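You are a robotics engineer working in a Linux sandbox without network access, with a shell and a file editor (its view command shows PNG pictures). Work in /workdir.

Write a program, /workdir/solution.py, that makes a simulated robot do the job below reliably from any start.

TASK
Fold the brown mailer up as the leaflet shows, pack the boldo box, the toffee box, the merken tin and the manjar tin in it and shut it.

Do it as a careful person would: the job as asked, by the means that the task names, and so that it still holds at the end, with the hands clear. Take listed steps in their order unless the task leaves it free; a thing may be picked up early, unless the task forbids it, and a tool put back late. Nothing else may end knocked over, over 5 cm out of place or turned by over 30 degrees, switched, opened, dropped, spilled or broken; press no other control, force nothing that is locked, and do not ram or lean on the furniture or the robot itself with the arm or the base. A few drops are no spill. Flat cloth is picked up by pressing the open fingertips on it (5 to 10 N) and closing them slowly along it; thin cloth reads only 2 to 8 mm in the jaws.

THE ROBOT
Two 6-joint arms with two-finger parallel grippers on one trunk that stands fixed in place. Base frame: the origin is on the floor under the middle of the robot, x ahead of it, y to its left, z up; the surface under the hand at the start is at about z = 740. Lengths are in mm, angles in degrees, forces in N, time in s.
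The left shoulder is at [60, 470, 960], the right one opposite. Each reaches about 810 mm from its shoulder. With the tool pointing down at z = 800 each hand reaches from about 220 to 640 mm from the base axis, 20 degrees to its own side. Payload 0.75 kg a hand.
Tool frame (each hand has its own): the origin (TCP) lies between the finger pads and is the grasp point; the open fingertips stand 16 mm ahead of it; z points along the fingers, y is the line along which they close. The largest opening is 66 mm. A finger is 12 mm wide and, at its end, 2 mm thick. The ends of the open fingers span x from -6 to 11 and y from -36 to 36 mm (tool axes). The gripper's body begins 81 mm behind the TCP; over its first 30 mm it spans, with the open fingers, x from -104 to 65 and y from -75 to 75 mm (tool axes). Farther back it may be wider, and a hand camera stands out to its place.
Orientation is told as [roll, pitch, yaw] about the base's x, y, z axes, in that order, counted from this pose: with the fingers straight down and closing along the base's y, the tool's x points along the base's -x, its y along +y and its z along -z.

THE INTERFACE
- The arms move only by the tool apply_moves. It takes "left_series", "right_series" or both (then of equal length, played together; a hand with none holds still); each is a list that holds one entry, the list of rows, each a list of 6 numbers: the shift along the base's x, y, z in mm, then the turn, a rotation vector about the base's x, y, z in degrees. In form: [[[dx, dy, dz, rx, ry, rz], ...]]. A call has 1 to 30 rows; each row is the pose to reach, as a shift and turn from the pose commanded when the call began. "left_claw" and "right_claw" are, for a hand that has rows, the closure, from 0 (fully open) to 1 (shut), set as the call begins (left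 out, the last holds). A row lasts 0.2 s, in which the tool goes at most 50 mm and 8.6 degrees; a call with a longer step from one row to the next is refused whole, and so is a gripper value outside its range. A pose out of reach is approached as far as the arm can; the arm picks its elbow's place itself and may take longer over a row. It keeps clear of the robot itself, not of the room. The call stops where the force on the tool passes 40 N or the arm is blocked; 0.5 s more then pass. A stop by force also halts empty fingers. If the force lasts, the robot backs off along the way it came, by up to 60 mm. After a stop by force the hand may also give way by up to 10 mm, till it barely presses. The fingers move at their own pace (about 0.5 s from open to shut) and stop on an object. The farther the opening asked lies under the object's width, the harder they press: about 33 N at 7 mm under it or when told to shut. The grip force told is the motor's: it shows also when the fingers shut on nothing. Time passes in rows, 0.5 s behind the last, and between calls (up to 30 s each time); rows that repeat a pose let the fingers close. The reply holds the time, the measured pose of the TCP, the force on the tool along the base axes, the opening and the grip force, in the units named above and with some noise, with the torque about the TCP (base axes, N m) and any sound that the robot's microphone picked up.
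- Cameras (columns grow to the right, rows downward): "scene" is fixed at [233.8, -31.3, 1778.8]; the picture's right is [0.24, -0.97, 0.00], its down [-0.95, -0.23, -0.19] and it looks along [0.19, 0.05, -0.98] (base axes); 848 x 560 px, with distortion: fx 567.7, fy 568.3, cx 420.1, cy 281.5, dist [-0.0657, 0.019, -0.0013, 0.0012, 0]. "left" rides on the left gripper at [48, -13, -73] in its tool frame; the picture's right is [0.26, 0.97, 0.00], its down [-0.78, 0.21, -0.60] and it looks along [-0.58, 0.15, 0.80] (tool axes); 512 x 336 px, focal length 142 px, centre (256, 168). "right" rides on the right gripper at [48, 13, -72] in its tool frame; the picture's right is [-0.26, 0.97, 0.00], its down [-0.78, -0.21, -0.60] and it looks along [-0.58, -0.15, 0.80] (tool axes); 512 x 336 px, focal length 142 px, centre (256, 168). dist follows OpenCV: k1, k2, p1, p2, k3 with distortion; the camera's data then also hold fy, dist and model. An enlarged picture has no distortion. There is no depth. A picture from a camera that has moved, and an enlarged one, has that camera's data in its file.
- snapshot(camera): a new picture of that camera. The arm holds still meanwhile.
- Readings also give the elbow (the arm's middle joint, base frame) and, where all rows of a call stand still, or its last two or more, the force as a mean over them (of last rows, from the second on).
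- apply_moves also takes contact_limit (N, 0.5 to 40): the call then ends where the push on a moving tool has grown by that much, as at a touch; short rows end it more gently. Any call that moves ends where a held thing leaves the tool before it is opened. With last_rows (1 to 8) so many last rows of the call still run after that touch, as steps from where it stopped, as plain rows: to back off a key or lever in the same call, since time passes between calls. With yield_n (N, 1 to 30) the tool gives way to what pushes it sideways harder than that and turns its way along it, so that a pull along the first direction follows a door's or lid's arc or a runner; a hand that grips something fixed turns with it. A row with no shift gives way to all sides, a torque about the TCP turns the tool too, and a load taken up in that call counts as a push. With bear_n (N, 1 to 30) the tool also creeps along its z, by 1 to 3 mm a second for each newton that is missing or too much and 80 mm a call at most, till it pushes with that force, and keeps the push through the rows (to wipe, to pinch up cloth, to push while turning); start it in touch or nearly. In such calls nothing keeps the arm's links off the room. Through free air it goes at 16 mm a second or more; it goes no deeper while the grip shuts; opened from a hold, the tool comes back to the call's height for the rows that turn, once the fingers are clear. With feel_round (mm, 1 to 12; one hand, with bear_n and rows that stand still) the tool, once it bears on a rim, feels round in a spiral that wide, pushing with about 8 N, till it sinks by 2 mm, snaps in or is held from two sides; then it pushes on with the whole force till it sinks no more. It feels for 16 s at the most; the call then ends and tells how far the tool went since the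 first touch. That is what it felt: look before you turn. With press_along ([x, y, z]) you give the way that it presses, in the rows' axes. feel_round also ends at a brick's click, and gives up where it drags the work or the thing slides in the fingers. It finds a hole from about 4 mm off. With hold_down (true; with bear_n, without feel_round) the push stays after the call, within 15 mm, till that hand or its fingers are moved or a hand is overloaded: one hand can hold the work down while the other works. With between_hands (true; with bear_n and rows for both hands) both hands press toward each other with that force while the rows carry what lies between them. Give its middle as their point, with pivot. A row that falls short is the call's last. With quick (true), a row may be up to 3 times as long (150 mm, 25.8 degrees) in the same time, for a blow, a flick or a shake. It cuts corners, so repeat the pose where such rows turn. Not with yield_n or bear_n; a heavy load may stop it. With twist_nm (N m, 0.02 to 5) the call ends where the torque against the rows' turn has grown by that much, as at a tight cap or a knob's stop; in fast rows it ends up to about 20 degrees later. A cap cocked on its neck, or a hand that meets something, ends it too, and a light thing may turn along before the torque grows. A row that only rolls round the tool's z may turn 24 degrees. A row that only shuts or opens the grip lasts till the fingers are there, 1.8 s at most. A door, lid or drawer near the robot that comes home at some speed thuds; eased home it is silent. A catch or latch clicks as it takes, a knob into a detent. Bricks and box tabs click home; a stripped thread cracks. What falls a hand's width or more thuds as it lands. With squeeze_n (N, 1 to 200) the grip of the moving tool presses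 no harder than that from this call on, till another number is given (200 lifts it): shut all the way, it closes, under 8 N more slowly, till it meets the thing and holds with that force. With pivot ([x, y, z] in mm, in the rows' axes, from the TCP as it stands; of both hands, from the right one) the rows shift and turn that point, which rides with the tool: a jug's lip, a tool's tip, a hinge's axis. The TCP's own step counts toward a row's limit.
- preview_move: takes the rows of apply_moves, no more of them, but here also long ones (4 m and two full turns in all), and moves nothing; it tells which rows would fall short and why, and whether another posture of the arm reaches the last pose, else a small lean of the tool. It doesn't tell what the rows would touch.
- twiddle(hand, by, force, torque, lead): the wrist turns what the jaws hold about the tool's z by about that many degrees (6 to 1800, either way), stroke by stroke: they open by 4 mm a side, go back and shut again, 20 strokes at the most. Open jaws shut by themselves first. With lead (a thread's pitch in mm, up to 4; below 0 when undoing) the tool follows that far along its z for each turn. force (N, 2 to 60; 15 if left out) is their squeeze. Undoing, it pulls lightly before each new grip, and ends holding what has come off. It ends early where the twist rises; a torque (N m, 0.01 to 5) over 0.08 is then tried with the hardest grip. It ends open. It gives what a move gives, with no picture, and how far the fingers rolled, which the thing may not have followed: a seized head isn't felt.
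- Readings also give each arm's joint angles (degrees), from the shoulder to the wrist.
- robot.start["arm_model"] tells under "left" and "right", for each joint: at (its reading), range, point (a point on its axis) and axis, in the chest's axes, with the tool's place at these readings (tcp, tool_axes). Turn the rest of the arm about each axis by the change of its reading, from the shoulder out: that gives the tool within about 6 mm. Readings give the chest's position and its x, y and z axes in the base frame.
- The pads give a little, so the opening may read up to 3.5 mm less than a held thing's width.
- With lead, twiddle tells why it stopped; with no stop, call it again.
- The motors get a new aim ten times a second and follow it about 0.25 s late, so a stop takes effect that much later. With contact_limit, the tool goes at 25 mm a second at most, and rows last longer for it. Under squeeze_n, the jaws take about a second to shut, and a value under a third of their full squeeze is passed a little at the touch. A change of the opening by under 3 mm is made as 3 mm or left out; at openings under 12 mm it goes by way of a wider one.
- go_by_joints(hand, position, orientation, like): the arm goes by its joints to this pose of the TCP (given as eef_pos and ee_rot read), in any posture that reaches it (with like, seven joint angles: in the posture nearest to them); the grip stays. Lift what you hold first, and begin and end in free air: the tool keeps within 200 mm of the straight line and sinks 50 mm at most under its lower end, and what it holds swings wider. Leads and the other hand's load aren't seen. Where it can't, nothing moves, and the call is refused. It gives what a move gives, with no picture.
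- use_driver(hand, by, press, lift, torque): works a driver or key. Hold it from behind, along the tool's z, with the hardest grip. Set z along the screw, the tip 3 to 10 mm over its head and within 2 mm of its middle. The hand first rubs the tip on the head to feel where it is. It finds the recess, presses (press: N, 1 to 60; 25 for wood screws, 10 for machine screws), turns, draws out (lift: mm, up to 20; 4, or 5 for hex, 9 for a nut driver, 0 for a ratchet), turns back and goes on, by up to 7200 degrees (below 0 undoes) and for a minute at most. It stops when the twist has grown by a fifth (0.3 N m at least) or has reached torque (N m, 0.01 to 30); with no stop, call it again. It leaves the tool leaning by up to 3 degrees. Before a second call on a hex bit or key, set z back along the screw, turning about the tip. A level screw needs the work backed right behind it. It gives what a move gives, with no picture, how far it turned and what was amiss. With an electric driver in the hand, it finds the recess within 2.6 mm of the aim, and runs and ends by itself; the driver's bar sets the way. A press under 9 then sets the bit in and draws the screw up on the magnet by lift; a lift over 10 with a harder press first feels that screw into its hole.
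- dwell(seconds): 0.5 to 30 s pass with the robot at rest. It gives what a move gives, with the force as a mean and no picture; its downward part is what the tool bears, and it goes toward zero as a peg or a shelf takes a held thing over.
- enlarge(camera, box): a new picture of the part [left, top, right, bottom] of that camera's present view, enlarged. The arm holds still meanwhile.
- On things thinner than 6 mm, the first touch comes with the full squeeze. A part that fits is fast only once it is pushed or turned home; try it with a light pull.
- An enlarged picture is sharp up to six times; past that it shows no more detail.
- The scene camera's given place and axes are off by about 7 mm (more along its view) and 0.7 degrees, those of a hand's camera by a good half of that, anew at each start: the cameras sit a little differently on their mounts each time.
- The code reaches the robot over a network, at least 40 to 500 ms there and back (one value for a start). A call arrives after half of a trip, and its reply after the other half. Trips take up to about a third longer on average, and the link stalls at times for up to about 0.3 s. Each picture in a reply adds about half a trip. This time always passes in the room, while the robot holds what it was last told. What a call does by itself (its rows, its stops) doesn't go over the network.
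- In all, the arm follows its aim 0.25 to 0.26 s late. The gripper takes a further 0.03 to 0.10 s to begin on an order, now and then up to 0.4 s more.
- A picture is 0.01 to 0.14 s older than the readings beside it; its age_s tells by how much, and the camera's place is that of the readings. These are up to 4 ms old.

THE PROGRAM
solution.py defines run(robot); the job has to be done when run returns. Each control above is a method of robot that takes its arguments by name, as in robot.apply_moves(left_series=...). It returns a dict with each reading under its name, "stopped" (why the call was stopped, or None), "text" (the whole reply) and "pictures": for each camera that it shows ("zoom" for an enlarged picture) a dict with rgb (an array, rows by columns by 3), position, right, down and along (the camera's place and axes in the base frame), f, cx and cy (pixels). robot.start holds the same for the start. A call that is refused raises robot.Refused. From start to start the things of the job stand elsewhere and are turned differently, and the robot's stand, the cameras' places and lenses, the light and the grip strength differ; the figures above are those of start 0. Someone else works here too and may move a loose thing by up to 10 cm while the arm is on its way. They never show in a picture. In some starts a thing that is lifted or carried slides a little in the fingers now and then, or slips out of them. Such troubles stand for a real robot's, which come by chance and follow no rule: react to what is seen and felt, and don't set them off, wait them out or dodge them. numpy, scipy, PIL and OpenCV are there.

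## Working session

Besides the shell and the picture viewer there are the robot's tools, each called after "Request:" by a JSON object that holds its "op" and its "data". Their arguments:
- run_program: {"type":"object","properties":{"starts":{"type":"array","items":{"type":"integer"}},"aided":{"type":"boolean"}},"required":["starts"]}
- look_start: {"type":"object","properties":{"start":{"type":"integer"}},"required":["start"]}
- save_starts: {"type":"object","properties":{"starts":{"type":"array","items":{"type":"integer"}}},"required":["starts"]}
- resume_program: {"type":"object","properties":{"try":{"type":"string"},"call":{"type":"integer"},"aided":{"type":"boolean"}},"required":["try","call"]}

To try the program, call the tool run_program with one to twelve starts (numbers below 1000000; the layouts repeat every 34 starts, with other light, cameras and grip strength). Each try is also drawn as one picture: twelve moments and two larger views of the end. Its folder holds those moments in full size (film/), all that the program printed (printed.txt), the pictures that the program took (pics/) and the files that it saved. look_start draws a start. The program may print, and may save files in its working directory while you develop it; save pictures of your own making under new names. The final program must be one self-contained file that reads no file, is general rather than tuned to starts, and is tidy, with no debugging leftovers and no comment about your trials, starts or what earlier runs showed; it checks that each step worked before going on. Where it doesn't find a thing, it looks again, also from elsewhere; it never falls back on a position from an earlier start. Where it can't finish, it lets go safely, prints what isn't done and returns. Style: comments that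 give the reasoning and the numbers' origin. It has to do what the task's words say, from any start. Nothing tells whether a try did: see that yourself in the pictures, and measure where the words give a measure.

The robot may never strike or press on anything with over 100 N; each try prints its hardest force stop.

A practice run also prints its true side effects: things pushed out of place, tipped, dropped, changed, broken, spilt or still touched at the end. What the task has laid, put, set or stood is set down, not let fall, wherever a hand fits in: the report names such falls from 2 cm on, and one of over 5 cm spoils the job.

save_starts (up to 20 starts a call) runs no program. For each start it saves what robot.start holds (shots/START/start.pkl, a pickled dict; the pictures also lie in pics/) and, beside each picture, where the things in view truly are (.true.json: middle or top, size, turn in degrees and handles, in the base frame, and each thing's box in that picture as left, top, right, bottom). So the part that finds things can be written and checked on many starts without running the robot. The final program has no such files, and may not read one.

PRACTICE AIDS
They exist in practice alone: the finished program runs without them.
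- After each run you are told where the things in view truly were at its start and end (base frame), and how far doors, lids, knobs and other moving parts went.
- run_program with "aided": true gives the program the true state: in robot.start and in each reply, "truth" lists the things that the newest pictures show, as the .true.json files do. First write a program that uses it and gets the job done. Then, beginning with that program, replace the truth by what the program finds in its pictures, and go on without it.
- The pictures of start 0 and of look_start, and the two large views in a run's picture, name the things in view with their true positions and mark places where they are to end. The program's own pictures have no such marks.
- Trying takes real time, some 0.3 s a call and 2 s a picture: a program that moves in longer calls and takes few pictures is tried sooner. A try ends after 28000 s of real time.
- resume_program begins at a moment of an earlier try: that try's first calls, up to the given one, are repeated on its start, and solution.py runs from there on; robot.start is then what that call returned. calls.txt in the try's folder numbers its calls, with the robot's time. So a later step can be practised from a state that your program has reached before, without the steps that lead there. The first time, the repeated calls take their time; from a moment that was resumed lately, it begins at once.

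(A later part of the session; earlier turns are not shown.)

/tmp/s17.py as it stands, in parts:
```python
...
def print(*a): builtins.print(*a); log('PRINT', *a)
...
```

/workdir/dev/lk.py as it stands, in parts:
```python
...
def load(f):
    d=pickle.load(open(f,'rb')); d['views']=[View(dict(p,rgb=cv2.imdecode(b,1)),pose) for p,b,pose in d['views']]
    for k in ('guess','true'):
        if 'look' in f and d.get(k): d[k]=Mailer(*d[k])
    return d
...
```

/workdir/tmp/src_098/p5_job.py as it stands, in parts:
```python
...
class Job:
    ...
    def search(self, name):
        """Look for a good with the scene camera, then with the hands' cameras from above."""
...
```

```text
truly, at the end (base frame, mm): brown mailer middle [407.0, 1.0, 741.0], turned -85.0 degrees; boldo box middle [404.0, 15.0, 758.0], turned -175.0 degrees; brown mailer left wall top middle [398.0, 100.0, 801.0], turned to 83.5 degrees (shut 90.0, open 0.0); brown mailer right wall top middle [415.0, -99.0, 801.0], turned to 81.6 degrees (shut 90.0, open 0.0); brown mailer left lid wing middle [399.0, 91.0, 777.0], turned to 92.7 degrees (shut 90.0, open 0.0); brown mailer left outer wall middle [398.0, 104.0, 771.0], turned to 89.6 degrees (shut 90.0, open 0.0); brown mailer right lid wing middle [415.0, -91.0, 776.0], turned to 89.0 degrees (shut 90.0, open 0.0); brown mailer right front ear middle [383.0, -102.0, 770.0], turned to 89.5 degrees (shut 90.0, open 0.0); brown mailer right outer wall middle [415.0, -102.0, 771.0], turned to 89.6 degrees (shut 90.0, open 0.0); brown mailer left inner wall middle [398.0, 97.0, 772.0], turned to 95.7 degrees (shut 90.0, open 0.0); brown mailer right inner wall middle [415.0, -95.0, 772.0], turned to 97.6 degrees (shut 90.0, open 0.0); brown mailer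 left front ear middle [366.0, 98.0, 770.0], turned to 89.5 degrees (shut 90.0, open 0.0); brown mailer lid middle [407.0, 1.0, 798.0], turned to 91.1 degrees (shut 90.0, open 0.0); brown mailer front wall middle [350.0, -4.0, 771.0], turned to 89.1 degrees (shut 90.0, open 0.0); brown mailer tuck flap middle [353.0, -4.0, 770.0], turned to 88.4 degrees (shut 90.0, open 0.0); brown mailer back wall middle [462.0, 5.0, 771.0], turned to 91.3 degrees (shut 90.0, open 0.0)
truly, parts that move: brown mailer left inner wall turns from 90 (shut) to 0 (open) degrees: 0 at the start, -1.4 to 106.7 on the way, 95.7 at the end; brown mailer left wall top turns from 90 (shut) to 0 (open) degrees: 0 at the start, -0.5 to 120.7 on the way, 83.5 at the end; brown mailer right back ear turns from 90 (shut) to 0 (open) degrees: 0 at the start, -1.2 to 136.4 on the way, 89.5 at the end; brown mailer left back ear turns from 90 (shut) to 0 (open) degrees: 0 at the start, -1.6 to 137.8 on the way, 89.5 at the end; brown mailer right outer wall turns from 90 (shut) to 0 (open) degrees: -0 at the start, -0.1 to 89.8 on the way, 89.6 at the end; brown mailer right wall top turns from 90 (shut) to 0 (open) degrees: 0 at the start, -0.5 to 134.9 on the way, 81.6 at the end; brown mailer left outer wall turns from 90 (shut) to 0 (open) degrees: -0 at the start, -0.9 to 90 on the way, 89.6 at the end; brown mailer right lid wing turns from 90 (shut) to 0 (open) degrees: 0 at the start, 0 to 147.9 on the way, 89 at the end
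The mailer is folded, packed and shut.

start 112: the program ran to its end; ended at 4 s after 3 calls; force stops 0; side effects: none; picture: runs/098_start112/film.png
truly, at the start (base frame, mm): brown mailer middle [362.0, -86.0, 741.0], turned -60.0 degrees; boldo box middle [335.0, 170.0, 755.0], turned 2.0 degrees; brown mailer inside top [366.0, -84.0, 743.0], turned -60.0 degrees; toffee box middle [419.0, 192.0, 751.0], turned 97.0 degrees; merken tin middle [310.0, -313.0, 755.0], turned -71.0 degrees; manjar tin middle [546.0, -286.0, 755.0], turned 173.0 degrees; brown mailer right inner wall middle [461.0, -258.0, 741.0], turned to 0.0 degrees (shut 90.0, open 0.0); brown mailer right wall top middle [445.0, -230.0, 741.0], turned to 0.0 degrees (shut 90.0, open 0.0); brown mailer right front ear middle [351.0, -236.0, 741.0], turned to -0.0 degrees (shut 90.0, open 0.0); brown mailer left back ear middle [374.0, 65.0, 741.0], turned to 0.0 degrees (shut 90.0, open 0.0); brown mailer right outer wall middle [428.0, -201.0, 741.0], turned to -0.0 degrees (shut 90.0, open 0.0); brown mailer left outer wall middle [296.0, 30.0, 741.0], turned to -0.0 degrees (shut 90.0, open 0.0); brown mailer left wall top middle [280.0, 59.0, 741.0], turned to 0.0 degrees (shut 90.0, open 0.0); brown mailer left inner wall middle [264.0, 87.0, 741.0], turned to 0.0 degrees (shut 90.0, open 0.0); brown mailer left lid wing middle [455.0, 98.0, 741.0], turned to 0.0 degrees (shut 90.0, open 0.0); brown mailer right back ear middle [498.0, -152.0, 741.0], turned to 0.0 degrees (shut 90.0, open 0.0)
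truly, at the end (base frame, mm): brown mailer middle [362.0, -86.0, 741.0], turned -60.0 degrees; boldo box middle [335.0, 170.0, 755.0], turned 2.0 degrees; brown mailer inside top [366.0, -84.0, 743.0], turned -60.0 degrees; toffee box middle [419.0, 192.0, 751.0], turned 97.0 degrees; merken tin middle [310.0, -313.0, 755.0], turned -71.0 degrees; manjar tin middle [546.0, -286.0, 755.0], turned 173.0 degrees; brown mailer right front ear middle [351.0, -236.0, 741.0], turned to -0.0 degrees (shut 90.0, open 0.0)
truly, parts that move: brown mailer right inner wall turns from 90 (shut) to 0 (open) degrees: 0 at the start, 0 to 0 on the way, 0 at the end; brown mailer right wall top turns from 90 (shut) to 0 (open) degrees: 0 at the start, 0 to 0 on the way, 0 at the end; brown mailer right front ear turns from 90 (shut) to 0 (open) degrees: -0 at the start, -0 to -0 on the way, -0 at the end; brown mailer left back ear turns from 90 (shut) to 0 (open) degrees: 0 at the start, 0 to 0 on the way, 0 at the end; brown mailer right outer wall turns from 90 (shut) to 0 (open) degrees: -0 at the start, -0 to -0 on the way, -0 at the end; brown mailer left outer wall turns from 90 (shut) to 0 (open) degrees: -0 at the start, -0 to -0 on the way, -0 at the end; brown mailer left wall top turns from 90 (shut) to 0 (open) degrees: 0 at the start, 0 to 0 on the way, 0 at the end; brown mailer left inner wall turns from 90 (shut) to 0 (open) degrees: 0 at the start, 0 to 0 on the way, 0 at the end
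Not done: making room, and all after it (the mailer is out of view).

start 113: the program ran to its end; ended at 1781 s after 884 calls; force stops 0; side effects: none; picture: runs/098_start113/film.png
truly, at the start (base frame, mm): brown mailer middle [384.0, 99.0, 741.0], turned -67.0 degrees; boldo box middle [526.0, 422.0, 755.0], turned 37.0 degrees; brown mailer inside top [387.0, 101.0, 743.0], turned -67.0 degrees; toffee box middle [656.0, 379.0, 751.0], turned -144.0 degrees; merken tin middle [498.0, -167.0, 755.0], turned 143.0 degrees; manjar tin middle [478.0, -317.0, 755.0], turned 85.0 degrees; brown mailer right front ear middle [354.0, -49.0, 741.0], turned to -0.0 degrees (shut 90.0, open 0.0); brown mailer right outer wall middle [435.0, -23.0, 741.0], turned to -0.0 degrees (shut 90.0, open 0.0); brown mailer right wall top middle [448.0, -53.0, 741.0], turned to 0.0 degrees (shut 90.0, open 0.0); brown mailer right inner wall middle [461.0, -83.0, 741.0], turned to 0.0 degrees (shut 90.0, open 0.0); brown mailer front wall middle [305.0, 66.0, 741.0], turned to 0.0 degrees (shut 90.0, open 0.0); brown mailer left wall top middle [319.0, 252.0, 741.0], turned to 0.0 degrees (shut 90.0, open 0.0); brown mailer left inner wall middle [306.0, 282.0, 741.0], turned to 0.0 degrees (shut 90.0, open 0.0); brown mailer left outer wall middle [332.0, 222.0, 741.0], turned to -0.0 degrees (shut 90.0, open 0.0); brown mailer left back ear middle [413.0, 247.0, 741.0], turned to 0.0 degrees (shut 90.0, open 0.0); brown mailer right back ear middle [510.0, 18.0, 741.0], turned to 0.0 degrees (shut 90.0, open 0.0)
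truly, at the end (base frame, mm): brown mailer middle [397.0, 0.0, 741.0], turned -85.0 degrees; boldo box middle [392.0, 18.0, 758.0], turned 5.0 degrees; brown mailer left wall top middle [388.0, 100.0, 801.0], turned to 84.6 degrees (shut 90.0, open 0.0); brown mailer right wall top middle [405.0, -100.0, 801.0], turned to 83.3 degrees (shut 90.0, open 0.0); brown mailer left lid wing middle [389.0, 91.0, 777.0], turned to 91.6 degrees (shut 90.0, open 0.0); brown mailer left outer wall middle [388.0, 103.0, 771.0], turned to 89.6 degrees (shut 90.0, open 0.0); brown mailer left inner wall middle [389.0, 96.0, 772.0], turned to 94.7 degrees (shut 90.0, open 0.0); brown mailer right lid wing middle [404.0, -90.0, 777.0], turned to 93.2 degrees (shut 90.0, open 0.0); brown mailer right front ear middle [373.0, -102.0, 770.0], turned to 89.5 degrees (shut 90.0, open 0.0); brown mailer right outer wall middle [405.0, -103.0, 771.0], turned to 89.6 degrees (shut 90.0, open 0.0); brown mailer right inner wall middle [404.0, -96.0, 772.0], turned to 96.0 degrees (shut 90.0, open 0.0); brown mailer left front ear middle [356.0, 97.0, 770.0], turned to 89.5 degrees (shut 90.0, open 0.0); brown mailer lid middle [397.0, 0.0, 798.0], turned to 91.1 degrees (shut 90.0, open 0.0); brown mailer front wall middle [340.0, -5.0, 771.0], turned to 89.1 degrees (shut 90.0, open 0.0); brown mailer tuck flap middle [343.0, -4.0, 770.0], turned to 88.4 degrees (shut 90.0, open 0.0); brown mailer back wall middle [452.0, 5.0, 771.0], turned to 91.3 degrees (shut 90.0, open 0.0)
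truly, parts that move: brown mailer right front ear turns from 90 (shut) to 0 (open) degrees: -0 at the start, -1.3 to 134 on the way, 89.5 at the end; brown mailer right outer wall turns from 90 (shut) to 0 (open) degrees: -0 at the start, -0.1 to 89.8 on the way, 89.6 at the end; brown mailer right wall top turns from 90 (shut) to 0 (open) degrees: 0 at the start, -0.5 to 134.6 on the way, 83.3 at the end; brown mailer right inner wall turns from 90 (shut) to 0 (open) degrees: 0 at the start, 0 to 106.8 on the way, 96 at the end; brown mailer front wall turns from 90 (shut) to 0 (open) degrees: 0 at the start, 0 to 137.1 on the way, 89.1 at the end; brown mailer left wall top turns from 90 (shut) to 0 (open) degrees: 0 at the start, -0.3 to 136.3 on the way, 84.6 at the end; brown mailer left inner wall turns from 90 (shut) to 0 (open) degrees: 0 at the start, -0.9 to 106.1 on the way, 94.7 at the end; brown mailer left outer wall turns from 90 (shut) to 0 (open) degrees: -0 at the start, -3.2 to 90 on the way, 89.6 at the end
lifting the left back ear: the finger slides off the edge; looking again
lifting the left front ear: the finger slides off the edge; looking again
The mailer is folded, packed and shut.

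start 114: the program ran to its end; ended at 2030 s after 879 calls; force stops 0; side effects: none; picture: runs/098_start114/film.png
truly, at the start (base frame, mm): brown mailer middle [243.0, -43.0, 741.0], turned -113.0 degrees; boldo box middle [482.0, 114.0, 755.0], turned 118.0 degrees; brown mailer inside top [246.0, -44.0, 743.0], turned -113.0 degrees; toffee box middle [432.0, 291.0, 751.0], turned 77.0 degrees; merken tin middle [563.0, -426.0, 755.0], turned -55.0 degrees; manjar tin middle [476.0, -268.0, 755.0], turned -85.0 degrees; brown mailer right lid wing middle [357.0, -213.0, 741.0], turned to 0.0 degrees (shut 90.0, open 0.0); brown mailer tuck flap middle [474.0, -139.0, 741.0], turned to -0.0 degrees (shut 90.0, open 0.0); brown mailer left outer wall middle [294.0, 80.0, 741.0], turned to -0.0 degrees (shut 90.0, open 0.0); brown mailer left wall top middle [307.0, 110.0, 741.0], turned to 0.0 degrees (shut 90.0, open 0.0); brown mailer left front ear middle [213.0, 105.0, 741.0], turned to -0.0 degrees (shut 90.0, open 0.0); brown mailer left back ear middle [369.0, 40.0, 741.0], turned to 0.0 degrees (shut 90.0, open 0.0); brown mailer left inner wall middle [319.0, 140.0, 741.0], turned to 0.0 degrees (shut 90.0, open 0.0); brown mailer front wall middle [163.0, -9.0, 741.0], turned to 0.0 degrees (shut 90.0, open 0.0); brown mailer back wall middle [322.0, -76.0, 741.0], turned to -0.0 degrees (shut 90.0, open 0.0); brown mailer lid middle [400.0, -108.0, 741.0], turned to -0.0 degrees (shut 90.0, open 0.0)
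truly, at the end (base frame, mm): brown mailer middle [394.0, -8.0, 741.0], turned -86.0 degrees; boldo box middle [391.0, 6.0, 758.0], turned 5.0 degrees; brown mailer right wall top middle [401.0, -108.0, 801.0], turned to 81.7 degrees (shut 90.0, open 0.0); brown mailer left wall top middle [388.0, 92.0, 801.0], turned to 83.9 degrees (shut 90.0, open 0.0); brown mailer right lid wing middle [401.0, -99.0, 777.0], turned to 92.7 degrees (shut 90.0, open 0.0); brown mailer right outer wall middle [402.0, -112.0, 771.0], turned to 89.6 degrees (shut 90.0, open 0.0); brown mailer right front ear middle [369.0, -111.0, 770.0], turned to 89.5 degrees (shut 90.0, open 0.0); brown mailer right inner wall middle [401.0, -105.0, 772.0], turned to 97.5 degrees (shut 90.0, open 0.0); brown mailer left lid wing middle [389.0, 83.0, 777.0], turned to 90.8 degrees (shut 90.0, open 0.0); brown mailer left outer wall middle [387.0, 95.0, 771.0], turned to 89.6 degrees (shut 90.0, open 0.0); brown mailer left inner wall middle [388.0, 88.0, 772.0], turned to 95.3 degrees (shut 90.0, open 0.0); brown mailer left front ear middle [356.0, 89.0, 770.0], turned to 89.5 degrees (shut 90.0, open 0.0); brown mailer lid middle [395.0, -8.0, 798.0], turned to 91.1 degrees (shut 90.0, open 0.0); brown mailer front wall middle [338.0, -12.0, 771.0], turned to 89.1 degrees (shut 90.0, open 0.0); brown mailer tuck flap middle [341.0, -12.0, 770.0], turned to 88.4 degrees (shut 90.0, open 0.0); brown mailer back wall middle [450.0, -5.0, 771.0], turned to 91.3 degrees (shut 90.0, open 0.0)
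truly, parts that move: brown mailer right lid wing turns from 90 (shut) to 0 (open) degrees: 0 at the start, 0 to 154.9 on the way, 92.7 at the end; brown mailer tuck flap turns from 90 (shut) to 0 (open) degrees: -0 at the start, -1.9 to 117.3 on the way, 88.4 at the end; brown mailer left outer wall turns from 90 (shut) to 0 (open) degrees: -0 at the start, -0.9 to 90.4 on the way, 89.6 at the end; brown mailer left wall top turns from 90 (shut) to 0 (open) degrees: 0 at the start, -0.3 to 133.9 on the way, 83.9 at the end; brown mailer left front ear turns from 90 (shut) to 0 (open) degrees: -0 at the start, -0.3 to 135 on the way, 89.5 at the end; brown mailer left back ear turns from 90 (shut) to 0 (open) degrees: 0 at the start, -0.6 to 136.4 on the way, 89.5 at the end; brown mailer left inner wall turns from 90 (shut) to 0 (open) degrees: 0 at the start, 0 to 110.7 on the way, 95.3 at the end; brown mailer front wall turns from 90 (shut) to 0 (open) degrees: 0 at the start, -0.1 to 136.8 on the way, 89.1 at the end
The mailer is folded, packed and shut.

start 117: the program ran to its end; ended at 2133 s after 891 calls; force stops 0; side effects: none; picture: runs/098_start117/film.png
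truly, at the start (base frame, mm): brown mailer middle [344.0, 85.0, 741.0], turned -105.0 degrees; boldo box middle [422.0, 418.0, 755.0], turned 140.0 degrees; brown mailer inside top [348.0, 84.0, 743.0], turned -105.0 degrees; toffee box middle [595.0, 272.0, 751.0], turned -176.0 degrees; merken tin middle [436.0, -213.0, 755.0], turned -88.0 degrees; manjar tin middle [558.0, -184.0, 755.0], turned -45.0 degrees; brown mailer right wall top middle [302.0, -76.0, 741.0], turned to 0.0 degrees (shut 90.0, open 0.0); brown mailer right inner wall middle [294.0, -107.0, 741.0], turned to 0.0 degrees (shut 90.0, open 0.0); brown mailer right outer wall middle [310.0, -44.0, 741.0], turned to -0.0 degrees (shut 90.0, open 0.0); brown mailer right back ear middle [394.0, -57.0, 741.0], turned to 0.0 degrees (shut 90.0, open 0.0); brown mailer left wall top middle [386.0, 245.0, 741.0], turned to 0.0 degrees (shut 90.0, open 0.0); brown mailer left outer wall middle [378.0, 213.0, 741.0], turned to -0.0 degrees (shut 90.0, open 0.0); brown mailer left inner wall middle [394.0, 276.0, 741.0], turned to 0.0 degrees (shut 90.0, open 0.0); brown mailer right front ear middle [230.0, -15.0, 741.0], turned to -0.0 degrees (shut 90.0, open 0.0); brown mailer left back ear middle [458.0, 184.0, 741.0], turned to 0.0 degrees (shut 90.0, open 0.0); brown mailer right lid wing middle [481.0, -69.0, 741.0], turned to 0.0 degrees (shut 90.0, open 0.0)
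truly, at the end (base frame, mm): brown mailer middle [392.0, -2.0, 741.0], turned -85.0 degrees; boldo box middle [393.0, 15.0, 758.0], turned 5.0 degrees; brown mailer right wall top middle [400.0, -102.0, 801.0], turned to 81.4 degrees (shut 90.0, open 0.0); brown mailer left wall top middle [384.0, 97.0, 801.0], turned to 83.9 degrees (shut 90.0, open 0.0); brown mailer right lid wing middle [400.0, -94.0, 776.0], turned to 89.4 degrees (shut 90.0, open 0.0); brown mailer right outer wall middle [401.0, -106.0, 771.0], turned to 89.6 degrees (shut 90.0, open 0.0); brown mailer right front ear middle [368.0, -105.0, 770.0], turned to 89.5 degrees (shut 90.0, open 0.0); brown mailer left lid wing middle [385.0, 89.0, 777.0], turned to 90.8 degrees (shut 90.0, open 0.0); brown mailer right inner wall middle [400.0, -98.0, 773.0], turned to 97.9 degrees (shut 90.0, open 0.0); brown mailer left outer wall middle [384.0, 101.0, 771.0], turned to 89.6 degrees (shut 90.0, open 0.0); brown mailer left inner wall middle [384.0, 94.0, 772.0], turned to 95.4 degrees (shut 90.0, open 0.0); brown mailer left front ear middle [352.0, 95.0, 770.0], turned to 89.5 degrees (shut 90.0, open 0.0); brown mailer lid middle [392.0, -2.0, 798.0], turned to 91.1 degrees (shut 90.0, open 0.0); brown mailer front wall middle [335.0, -7.0, 771.0], turned to 89.1 degrees (shut 90.0, open 0.0); brown mailer tuck flap middle [338.0, -7.0, 770.0], turned to 88.4 degrees (shut 90.0, open 0.0); brown mailer back wall middle [448.0, 2.0, 771.0], turned to 91.3 degrees (shut 90.0, open 0.0)
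truly, parts that move: brown mailer right wall top turns from 90 (shut) to 0 (open) degrees: 0 at the start, -0.3 to 135.1 on the way, 81.4 at the end; brown mailer right inner wall turns from 90 (shut) to 0 (open) degrees: 0 at the start, -0.1 to 108.3 on the way, 97.9 at the end; brown mailer right outer wall turns from 90 (shut) to 0 (open) degrees: -0 at the start, -0 to 90 on the way, 89.6 at the end; brown mailer right back ear turns from 90 (shut) to 0 (open) degrees: 0 at the start, -1.2 to 139.9 on the way, 89.5 at the end; brown mailer left wall top turns from 90 (shut) to 0 (open) degrees: 0 at the start, -0.4 to 134.8 on the way, 83.9 at the end; brown mailer left outer wall turns from 90 (shut) to 0 (open) degrees: -0 at the start, -0.7 to 90.4 on the way, 89.6 at the end; brown mailer left inner wall turns from 90 (shut) to 0 (open) degrees: 0 at the start, 0 to 110.9 on the way, 95.4 at the end; brown mailer right front ear turns from 90 (shut) to 0 (open) degrees: -0 at the start, -1.3 to 130.8 on the way, 89.5 at the end
The mailer is folded, packed and shut.

start 120: the program ran to its end; ended at 1913 s after 901 calls; force stops 0; side effects: none; picture: runs/098_start120/film.png
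truly, at the start (base frame, mm): brown mailer middle [291.0, 43.0, 741.0], turned -103.0 degrees; boldo box middle [465.0, 224.0, 755.0], turned -11.0 degrees; brown mailer inside top [295.0, 42.0, 743.0], turned -103.0 degrees; toffee box middle [329.0, 349.0, 751.0], turned 139.0 degrees; merken tin middle [583.0, -188.0, 755.0], turned -124.0 degrees; manjar tin middle [405.0, -208.0, 755.0], turned -101.0 degrees; brown mailer right back ear middle [345.0, -98.0, 741.0], turned to 0.0 degrees (shut 90.0, open 0.0); brown mailer right outer wall middle [260.0, -87.0, 741.0], turned to -0.0 degrees (shut 90.0, open 0.0); brown mailer right wall top middle [253.0, -119.0, 741.0], turned to 0.0 degrees (shut 90.0, open 0.0); brown mailer right lid wing middle [431.0, -107.0, 741.0], turned to 0.0 degrees (shut 90.0, open 0.0); brown mailer right inner wall middle [245.0, -150.0, 741.0], turned to 0.0 degrees (shut 90.0, open 0.0); brown mailer back wall middle [375.0, 23.0, 741.0], turned to -0.0 degrees (shut 90.0, open 0.0); brown mailer right front ear middle [180.0, -59.0, 741.0], turned to -0.0 degrees (shut 90.0, open 0.0); brown mailer lid middle [457.0, 3.0, 741.0], turned to -0.0 degrees (shut 90.0, open 0.0); brown mailer left inner wall middle [337.0, 235.0, 741.0], turned to 0.0 degrees (shut 90.0, open 0.0); brown mailer left wall top middle [329.0, 204.0, 741.0], turned to 0.0 degrees (shut 90.0, open 0.0)
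truly, at the end (base frame, mm): brown mailer middle [400.0, -11.0, 741.0], turned -84.0 degrees; boldo box middle [401.0, 7.0, 758.0], turned -172.0 degrees; brown mailer right wall top middle [411.0, -110.0, 801.0], turned to 81.4 degrees (shut 90.0, open 0.0); brown mailer left wall top middle [388.0, 89.0, 801.0], turned to 84.2 degrees (shut 90.0, open 0.0); brown mailer right front ear middle [379.0, -114.0, 770.0], turned to 89.5 degrees (shut 90.0, open 0.0); brown mailer right lid wing middle [410.0, -101.0, 777.0], turned to 93.3 degrees (shut 90.0, open 0.0); brown mailer right outer wall middle [411.0, -114.0, 771.0], turned to 89.6 degrees (shut 90.0, open 0.0); brown mailer right inner wall middle [410.0, -107.0, 773.0], turned to 97.8 degrees (shut 90.0, open 0.0); brown mailer left lid wing middle [390.0, 81.0, 777.0], turned to 89.0 degrees (shut 90.0, open 0.0); brown mailer left outer wall middle [388.0, 92.0, 771.0], turned to 89.6 degrees (shut 90.0, open 0.0); brown mailer left inner wall middle [389.0, 85.0, 772.0], turned to 95.1 degrees (shut 90.0, open 0.0); brown mailer left front ear middle [356.0, 85.0, 770.0], turned to 89.5 degrees (shut 90.0, open 0.0); brown mailer lid middle [400.0, -11.0, 798.0], turned to 91.1 degrees (shut 90.0, open 0.0); brown mailer front wall middle [343.0, -17.0, 771.0], turned to 89.1 degrees (shut 90.0, open 0.0); brown mailer tuck flap middle [346.0, -17.0, 770.0], turned to 88.4 degrees (shut 90.0, open 0.0); brown mailer back wall middle [455.0, -5.0, 771.0], turned to 91.3 degrees (shut 90.0, open 0.0)
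truly, parts that move: brown mailer right back ear turns from 90 (shut) to 0 (open) degrees: 0 at the start, -1.2 to 137.3 on the way, 89.5 at the end; brown mailer right outer wall turns from 90 (shut) to 0 (open) degrees: -0 at the start, -0 to 90 on the way, 89.6 at the end; brown mailer right wall top turns from 90 (shut) to 0 (open) degrees: 0 at the start, -0.2 to 135.3 on the way, 81.4 at the end; brown mailer right lid wing turns from 90 (shut) to 0 (open) degrees: 0 at the start, 0 to 156 on the way, 93.3 at the end; brown mailer right inner wall turns from 90 (shut) to 0 (open) degrees: 0 at the start, -0.2 to 108.3 on the way, 97.8 at the end; brown mailer back wall turns from 90 (shut) to 0 (open) degrees: -0 at the start, -0 to 137.3 on the way, 91.3 at the end; brown mailer right front ear turns from 90 (shut) to 0 (open) degrees: -0 at the start, -1.2 to 131 on the way, 89.5 at the end; brown mailer lid turns from 90 (shut) to 0 (open) degrees: -0 at the start, -1.6 to 91.1 on the way, 91.1 at the end
lifting the left front ear: the finger slides off the edge; looking again
The mailer is folded, packed and shut.

start 121: the program ran to its end; ended at 2152 s after 846 calls; force stops 0; side effects: none; picture: runs/098_start121/film.png
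truly, at the start (base frame, mm): brown mailer middle [359.0, -94.0, 741.0], turned -60.0 degrees; boldo box middle [315.0, 292.0, 755.0], turned 10.0 degrees; brown mailer inside top [363.0, -92.0, 743.0], turned -60.0 degrees; toffee box middle [426.0, 164.0, 751.0], turned -170.0 degrees; merken tin middle [311.0, -391.0, 755.0], turned -29.0 degrees; manjar tin middle [578.0, -286.0, 755.0], turned -179.0 degrees; brown mailer left back ear middle [371.0, 57.0, 741.0], turned to 0.0 degrees (shut 90.0, open 0.0); brown mailer left outer wall middle [293.0, 22.0, 741.0], turned to -0.0 degrees (shut 90.0, open 0.0); brown mailer left wall top middle [277.0, 50.0, 741.0], turned to 0.0 degrees (shut 90.0, open 0.0); brown mailer left inner wall middle [261.0, 78.0, 741.0], turned to 0.0 degrees (shut 90.0, open 0.0); brown mailer left lid wing middle [451.0, 90.0, 741.0], turned to 0.0 degrees (shut 90.0, open 0.0); brown mailer back wall middle [434.0, -51.0, 741.0], turned to -0.0 degrees (shut 90.0, open 0.0); brown mailer left front ear middle [224.0, -27.0, 741.0], turned to -0.0 degrees (shut 90.0, open 0.0); brown mailer lid middle [507.0, -9.0, 741.0], turned to -0.0 degrees (shut 90.0, open 0.0); brown mailer right front ear middle [348.0, -244.0, 741.0], turned to -0.0 degrees (shut 90.0, open 0.0); brown mailer front wall middle [285.0, -136.0, 741.0], turned to 0.0 degrees (shut 90.0, open 0.0)
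truly, at the end (base frame, mm): brown mailer middle [398.0, 3.0, 741.0], turned -87.0 degrees; boldo box middle [398.0, 18.0, 758.0], turned 3.0 degrees; brown mailer left wall top middle [393.0, 103.0, 801.0], turned to 83.8 degrees (shut 90.0, open 0.0); brown mailer right wall top middle [404.0, -97.0, 801.0], turned to 81.3 degrees (shut 90.0, open 0.0); brown mailer left lid wing middle [393.0, 95.0, 777.0], turned to 89.5 degrees (shut 90.0, open 0.0); brown mailer left outer wall middle [392.0, 106.0, 771.0], turned to 89.6 degrees (shut 90.0, open 0.0); brown mailer right outer wall middle [404.0, -101.0, 771.0], turned to 89.6 degrees (shut 90.0, open 0.0); brown mailer right lid wing middle [404.0, -88.0, 777.0], turned to 93.5 degrees (shut 90.0, open 0.0); brown mailer left inner wall middle [393.0, 99.0, 772.0], turned to 95.5 degrees (shut 90.0, open 0.0); brown mailer right front ear middle [372.0, -99.0, 770.0], turned to 89.5 degrees (shut 90.0, open 0.0); brown mailer right inner wall middle [404.0, -94.0, 773.0], turned to 97.9 degrees (shut 90.0, open 0.0); brown mailer left front ear middle [361.0, 101.0, 770.0], turned to 89.5 degrees (shut 90.0, open 0.0); brown mailer lid middle [399.0, 3.0, 798.0], turned to 91.1 degrees (shut 90.0, open 0.0); brown mailer front wall middle [342.0, -1.0, 771.0], turned to 89.1 degrees (shut 90.0, open 0.0); brown mailer tuck flap middle [345.0, 0.0, 770.0], turned to 88.4 degrees (shut 90.0, open 0.0); brown mailer back wall middle [454.0, 6.0, 771.0], turned to 91.3 degrees (shut 90.0, open 0.0)
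truly, parts that move: brown mailer left back ear turns from 90 (shut) to 0 (open) degrees: 0 at the start, -1.5 to 136.6 on the way, 89.5 at the end; brown mailer left outer wall turns from 90 (shut) to 0 (open) degrees: -0 at the start, -2.5 to 90 on the way, 89.6 at the end; brown mailer left wall top turns from 90 (shut) to 0 (open) degrees: 0 at the start, -0.4 to 135.1 on the way, 83.8 at the end; brown mailer left inner wall turns from 90 (shut) to 0 (open) degrees: 0 at the start, 0 to 108.7 on the way, 95.5 at the end; brown mailer left lid wing turns from 90 (shut) to 0 (open) degrees: 0 at the start, 0 to 149.8 on the way, 89.5 at the end; brown mailer back wall turns from 90 (shut) to 0 (open) degrees: -0 at the start, -0 to 137.5 on the way, 91.3 at the end; brown mailer left front ear turns from 90 (shut) to 0 (open) degrees: -0 at the start, -0.9 to 133.8 on the way, 89.5 at the end; brown mailer lid turns from 90 (shut) to 0 (open) degrees: -0 at the start, -0.9 to 91.1 on the way, 91.1 at the end
The mailer is folded, packed and shut.
```

```bash
cd /workdir; cmp <(cat src/p*.py) solution.py && echo same; ls runs/098_start112 runs/098_start112/pics; cat runs/098_start112/calls.txt; cat runs/098_start112/printed.txt
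```

```text
same
runs/098_start112:
calls.txt
film
film.png
pics
printed.txt
solution.py

runs/098_start112/pics:
000_left.json
000_left.png
000_right.json
000_right.png
000_scene.json
000_scene.png
003_scene.json
003_scene.png
1 2.4 s go_by_joints
2 4.2 s go_by_joints
3 4.3 s snapshot
Not done: making room, and all after it (the mailer is out of view).
```

View /workdir/runs/098_start112/film.png

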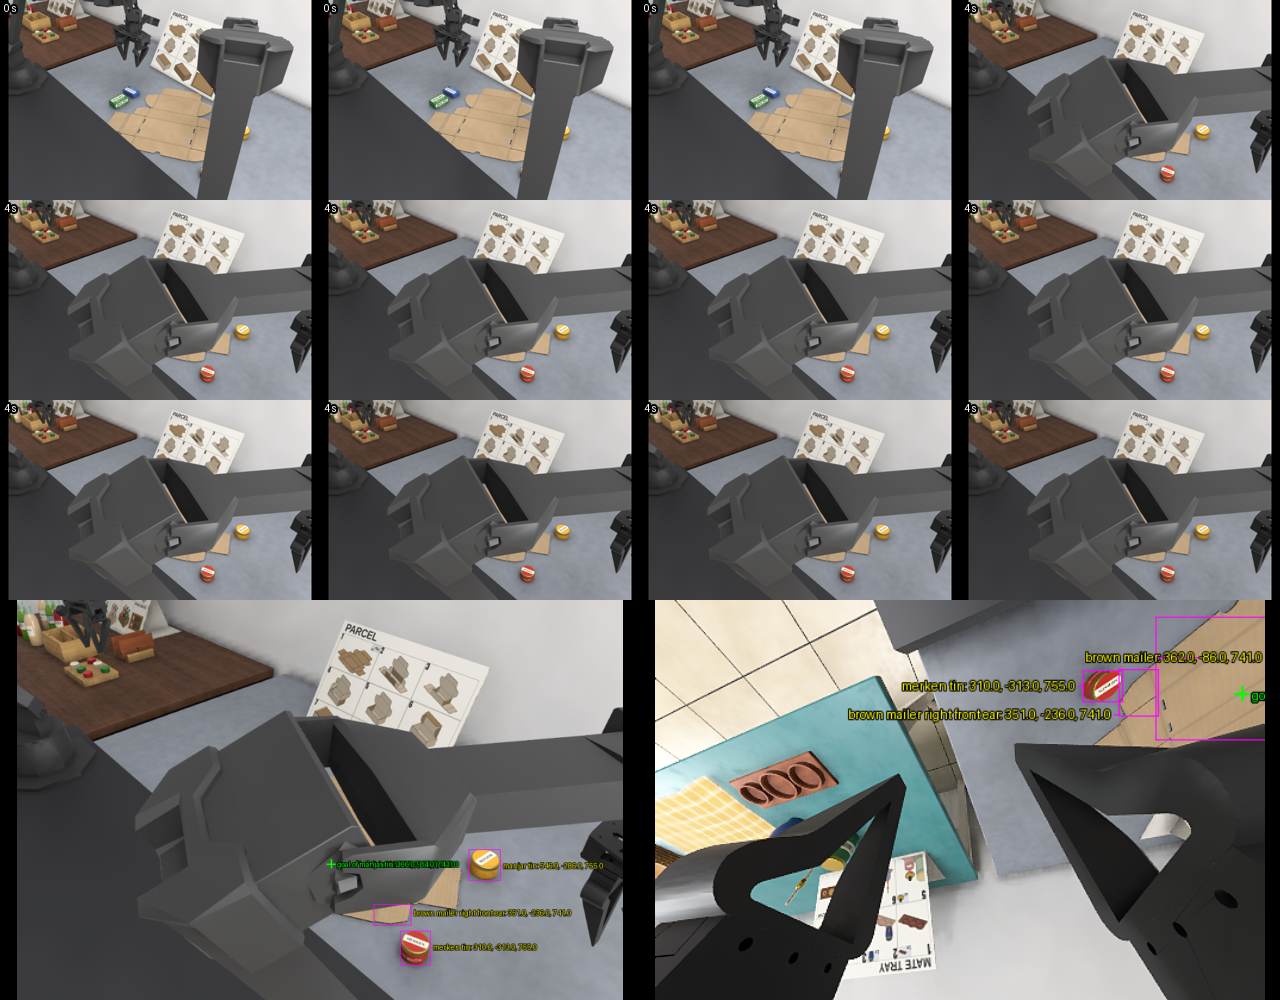

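View /workdir/runs/098_start112/pics/003_scene.png

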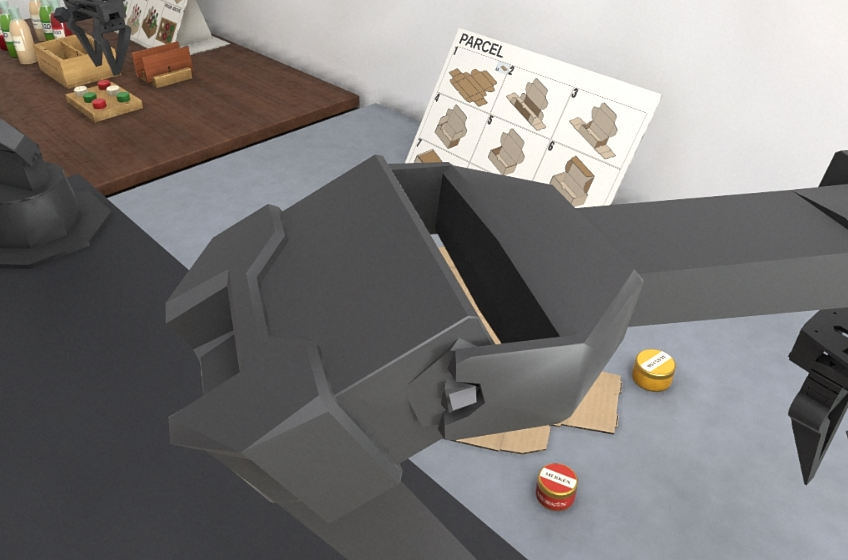

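View /workdir/runs/098_start112/pics/000_scene.png

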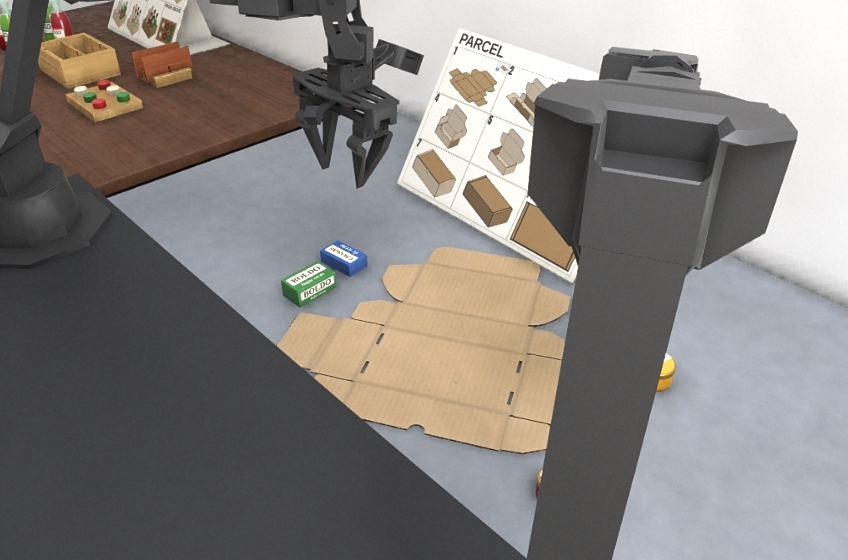

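```bash
cd /workdir; cat runs/098_start112/pics/003_scene.json; echo; ls shots | tr '\n' ' '; ls dev
```

```text
{"position": [-126.5, -568.6, 1377.9], "right": [0.728, -0.6856, 0.0], "down": [-0.3993, -0.424, -0.8129], "along": [0.5573, 0.5918, -0.5824], "f": 703.9, "cx": 420.1, "cy": 281.5, "fy": 704.5, "dist": [-0.0657, 0.019, -0.0013, 0.0012, 0], "model": "radial", "age_s": 0.065}
0 1 10 11 12 13 14 15 16 17 18 19 2 20 21 22 23 24 25 26 27 28 29 3 30 31 32 33 34 35 4 5 6 7 8 9 _t.py
b.sh
bs.py
cal2.py
cal3.py
cal_off.py
col.py
dog.py
dry.py
ed.py
fb.py
feas.py
fix.pkl
fric.pkl
gd.py
handpic.py
harness.py
ikpart.py
in1.py
inb.py
kin.py
l2.sh
lab.py
last.sh
lg.sh
lk.py
m1.py
mk.py
mont.py
off.py
old
plan.py
rd.py
st.py
t1.py
t10.py
t11.py
t2.py
t3.py
t4.py
t5.py
t6.py
t7.py
t8.py
t9.py
truevsread.pkl
vis0.py
x0.py
x1.py
x2.py
x3.py
x4.py
x5.py
x6.py
x7.py
x8.py
```

```bash
cd /workdir; python3 - <<'E'
import glob,json,re
rows={}
for f in glob.glob('runs/09[0-9]_start*/pics/000_scene.json')+glob.glob('shots/*/pics/000_scene.json'):
    n=int(re.search(r'(?:start|shots/)(\d+)',f)[1]); 
    if f.startswith('runs/097'): continue
    j=json.load(open(f)); rows[n]=(j['position'],j['f'],j['along'])
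for n in sorted(rows,key=lambda n:(n%34,n)): print(n%34,n,rows[n])
E
cat dev/fb.py | head -40
```

```text
0 0 ([233.8, -31.3, 1778.8], 567.7, [0.1889, 0.0464, -0.9809])
0 34 ([310.2, -203.6, 1753.8], 703.9, [0.1501, 0.2318, -0.9611])
1 1 ([-75.6, 14.1, 2013.8], 703.9, [0.4013, -0.0509, -0.9145])
1 35 ([74.4, -69.7, 1698.0], 578.3, [0.3487, 0.0349, -0.9366])
2 2 ([131.7, -80.7, 1726.4], 703.9, [0.2734, 0.2671, -0.9241])
2 104 ([36.7, 197.1, 1729.9], 605.7, [0.3364, 0.0385, -0.9409])
3 3 ([143.8, 10.3, 1775.1], 519.6, [0.1434, 0.1173, -0.9827])
3 105 ([46.3, -44.7, 1736.5], 567.9, [0.2522, 0.1724, -0.9522])
4 4 ([63.3, -259.5, 1692.5], 614.4, [0.3372, 0.1939, -0.9212])
4 38 ([101.1, -126.4, 1718.4], 579.2, [0.2666, 0.049, -0.9626])
4 106 ([122.4, -240.7, 1713.9], 597.0, [0.2739, 0.1709, -0.9465])
5 5 ([187.0, -102.9, 1731.0], 544.0, [0.2087, 0.1965, -0.958])
5 39 ([25.0, 687.7, 1343.9], 698.7, [0.3534, -0.6821, -0.6402])
6 6 ([155.2, -120.7, 1790.7], 583.0, [0.2266, 0.0827, -0.9705])
6 108 ([217.9, -28.3, 1812.5], 542.8, [0.1175, -0.0041, -0.9931])
7 7 ([150.0, -128.4, 1802.4], 686.4, [0.1713, 0.1773, -0.9691])
7 109 ([6.4, -388.2, 2077.9], 703.9, [0.2653, 0.3166, -0.9107])
8 8 ([124.4, -126.8, 1738.0], 646.5, [0.2916, 0.2694, -0.9178])
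8 110 ([121.7, 222.8, 1743.3], 542.0, [0.2585, -0.0835, -0.9624])
9 9 ([174.2, -141.8, 1687.1], 663.6, [0.23, 0.2778, -0.9327])
9 43 ([161.9, 221.9, 1707.1], 593.6, [0.2506, -0.1779, -0.9516])
10 10 ([220.8, 638.2, 1435.4], 644.2, [0.2406, -0.7435, -0.624])
10 44 ([214.0, -60.1, 1766.9], 600.2, [0.1925, 0.0252, -0.981])
10 112 ([-126.5, -568.6, 1377.9], 703.9, [0.5573, 0.5918, -0.5824])
11 11 ([284.4, -234.2, 1733.4], 416.6, [0.1234, 0.3055, -0.9442])
11 113 ([257.7, -227.9, 1730.5], 412.9, [0.1669, 0.2952, -0.9407])
12 12 ([97.1, 222.1, 1807.6], 696.4, [0.2932, -0.2668, -0.9181])
12 114 ([103.9, -371.4, 1801.8], 703.9, [0.3091, 0.3485, -0.8849])
13 13 ([95.3, -118.1, 2031.6], 703.9, [0.2577, 0.1186, -0.9589])
13 47 ([276.0, -90.1, 1710.5], 489.1, [0.1228, 0.1345, -0.9833])
14 14 ([137.4, 0.0, 1772.4], 597.7, [0.2617, 0.0321, -0.9646])
14 48 ([260.3, -79.1, 1787.8], 682.3, [0.1535, 0.1435, -0.9777])
15 15 ([177.7, -7.6, 1729.4], 544.1, [0.27, 0.0591, -0.961])
15 49 ([269.4, -25.4, 1746.5], 550.9, [0.1709, 0.0733, -0.9826])
15 117 ([227.0, -147.5, 1708.8], 643.5, [0.2649, 0.2781, -0.9233])
16 16 ([151.8, 271.7, 1802.0], 601.9, [0.318, -0.161, -0.9343])
16 50 ([173.2, -75.4, 1793.8], 612.4, [0.2607, 0.1115, -0.959])
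17 17 ([93.9, -135.5, 1757.5], 515.0, [0.2109, 0.2375, -0.9482])
18 18 ([138.5, -192.2, 1710.8], 535.6, [0.1846, 0.2747, -0.9436])
18 120 ([214.8, 4.8, 1766.6], 501.1, [0.1001, 0.0859, -0.9913])
19 19 ([273.5, -320.3, 1718.9], 565.8, [0.1365, 0.2534, -0.9577])
19 121 ([153.8, 640.3, 1361.6], 527.0, [0.3092, -0.725, -0.6155])
20 20 ([-68.6, -298.1, 2042.2], 703.9, [0.3968, 0.1516, -0.9053])
21 21 ([148.2, -165.5, 1689.1], 528.6, [0.3214, 0.2235, -0.9202])
22 22 ([295.7, -149.8, 1759.7], 595.9, [0.1772, 0.2446, -0.9533])
23 23 ([13.9, -29.6, 2075.6], 703.9, [0.2963, 0.0781, -0.9519])
24 24 ([-55.9, -231.0, 2053.3], 703.9, [0.3944, 0.187, -0.8997])
25 25 ([79.1, -97.3, 1754.7], 610.3, [0.272, 0.1271, -0.9539])
26 26 ([298.3, -283.8, 1750.3], 502.2, [0.1782, 0.1029, -0.9786])
27 27 ([212.3, 208.8, 1754.0], 502.9, [0.1648, -0.1252, -0.9783])
28 28 ([279.3, -88.2, 1802.3], 600.1, [0.1633, 0.1424, -0.9762])
29 29 ([314.1, -81.1, 1740.0], 467.6, [0.108, 0.0726, -0.9915])
30 30 ([-55.0, -160.9, 2106.7], 703.9, [0.3052, 0.0407, -0.9514])
31 31 ([217.9, -755.9, 1344.9], 651.4, [0.2125, 0.7764, -0.5934])
32 32 ([13.8, -103.2, 2081.1], 703.9, [0.2643, 0.1347, -0.955])
33 33 ([259.9, -80.2, 1777.4], 480.0, [0.1976, 0.1596, -0.9672])
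exec(open('off.py').read()); import json,sys
from PIL import Image
_fit=fit
def fit(views,model,x,*a):
    out=_fit(views,model,x,*a); print('start',x,'->',out, 'card',views[0].card,redness(views[0].card))
    v=views[0]; im=np.uint8(v.rgb[...,::-1]).copy(); im[v.free<.5]//=2
    for p in v.pixels(model(out[0])[0].outline(v.pose[0])[:,0]): cv2.circle(im,tuple(int(k) for k in p),0,(0,0,255),-1)
    cv2.imwrite('/workdir/tmp/v.png',cv2.resize(im[200:560,220:620],None,fx=2,fy=2)); return out
f=sys.argv[1]
pic=json.load(open(f[:-4]+'.json')); pic['rgb']=np.array(Image.open(f).convert('RGB'))
print(find_blank(View(pic)))
```

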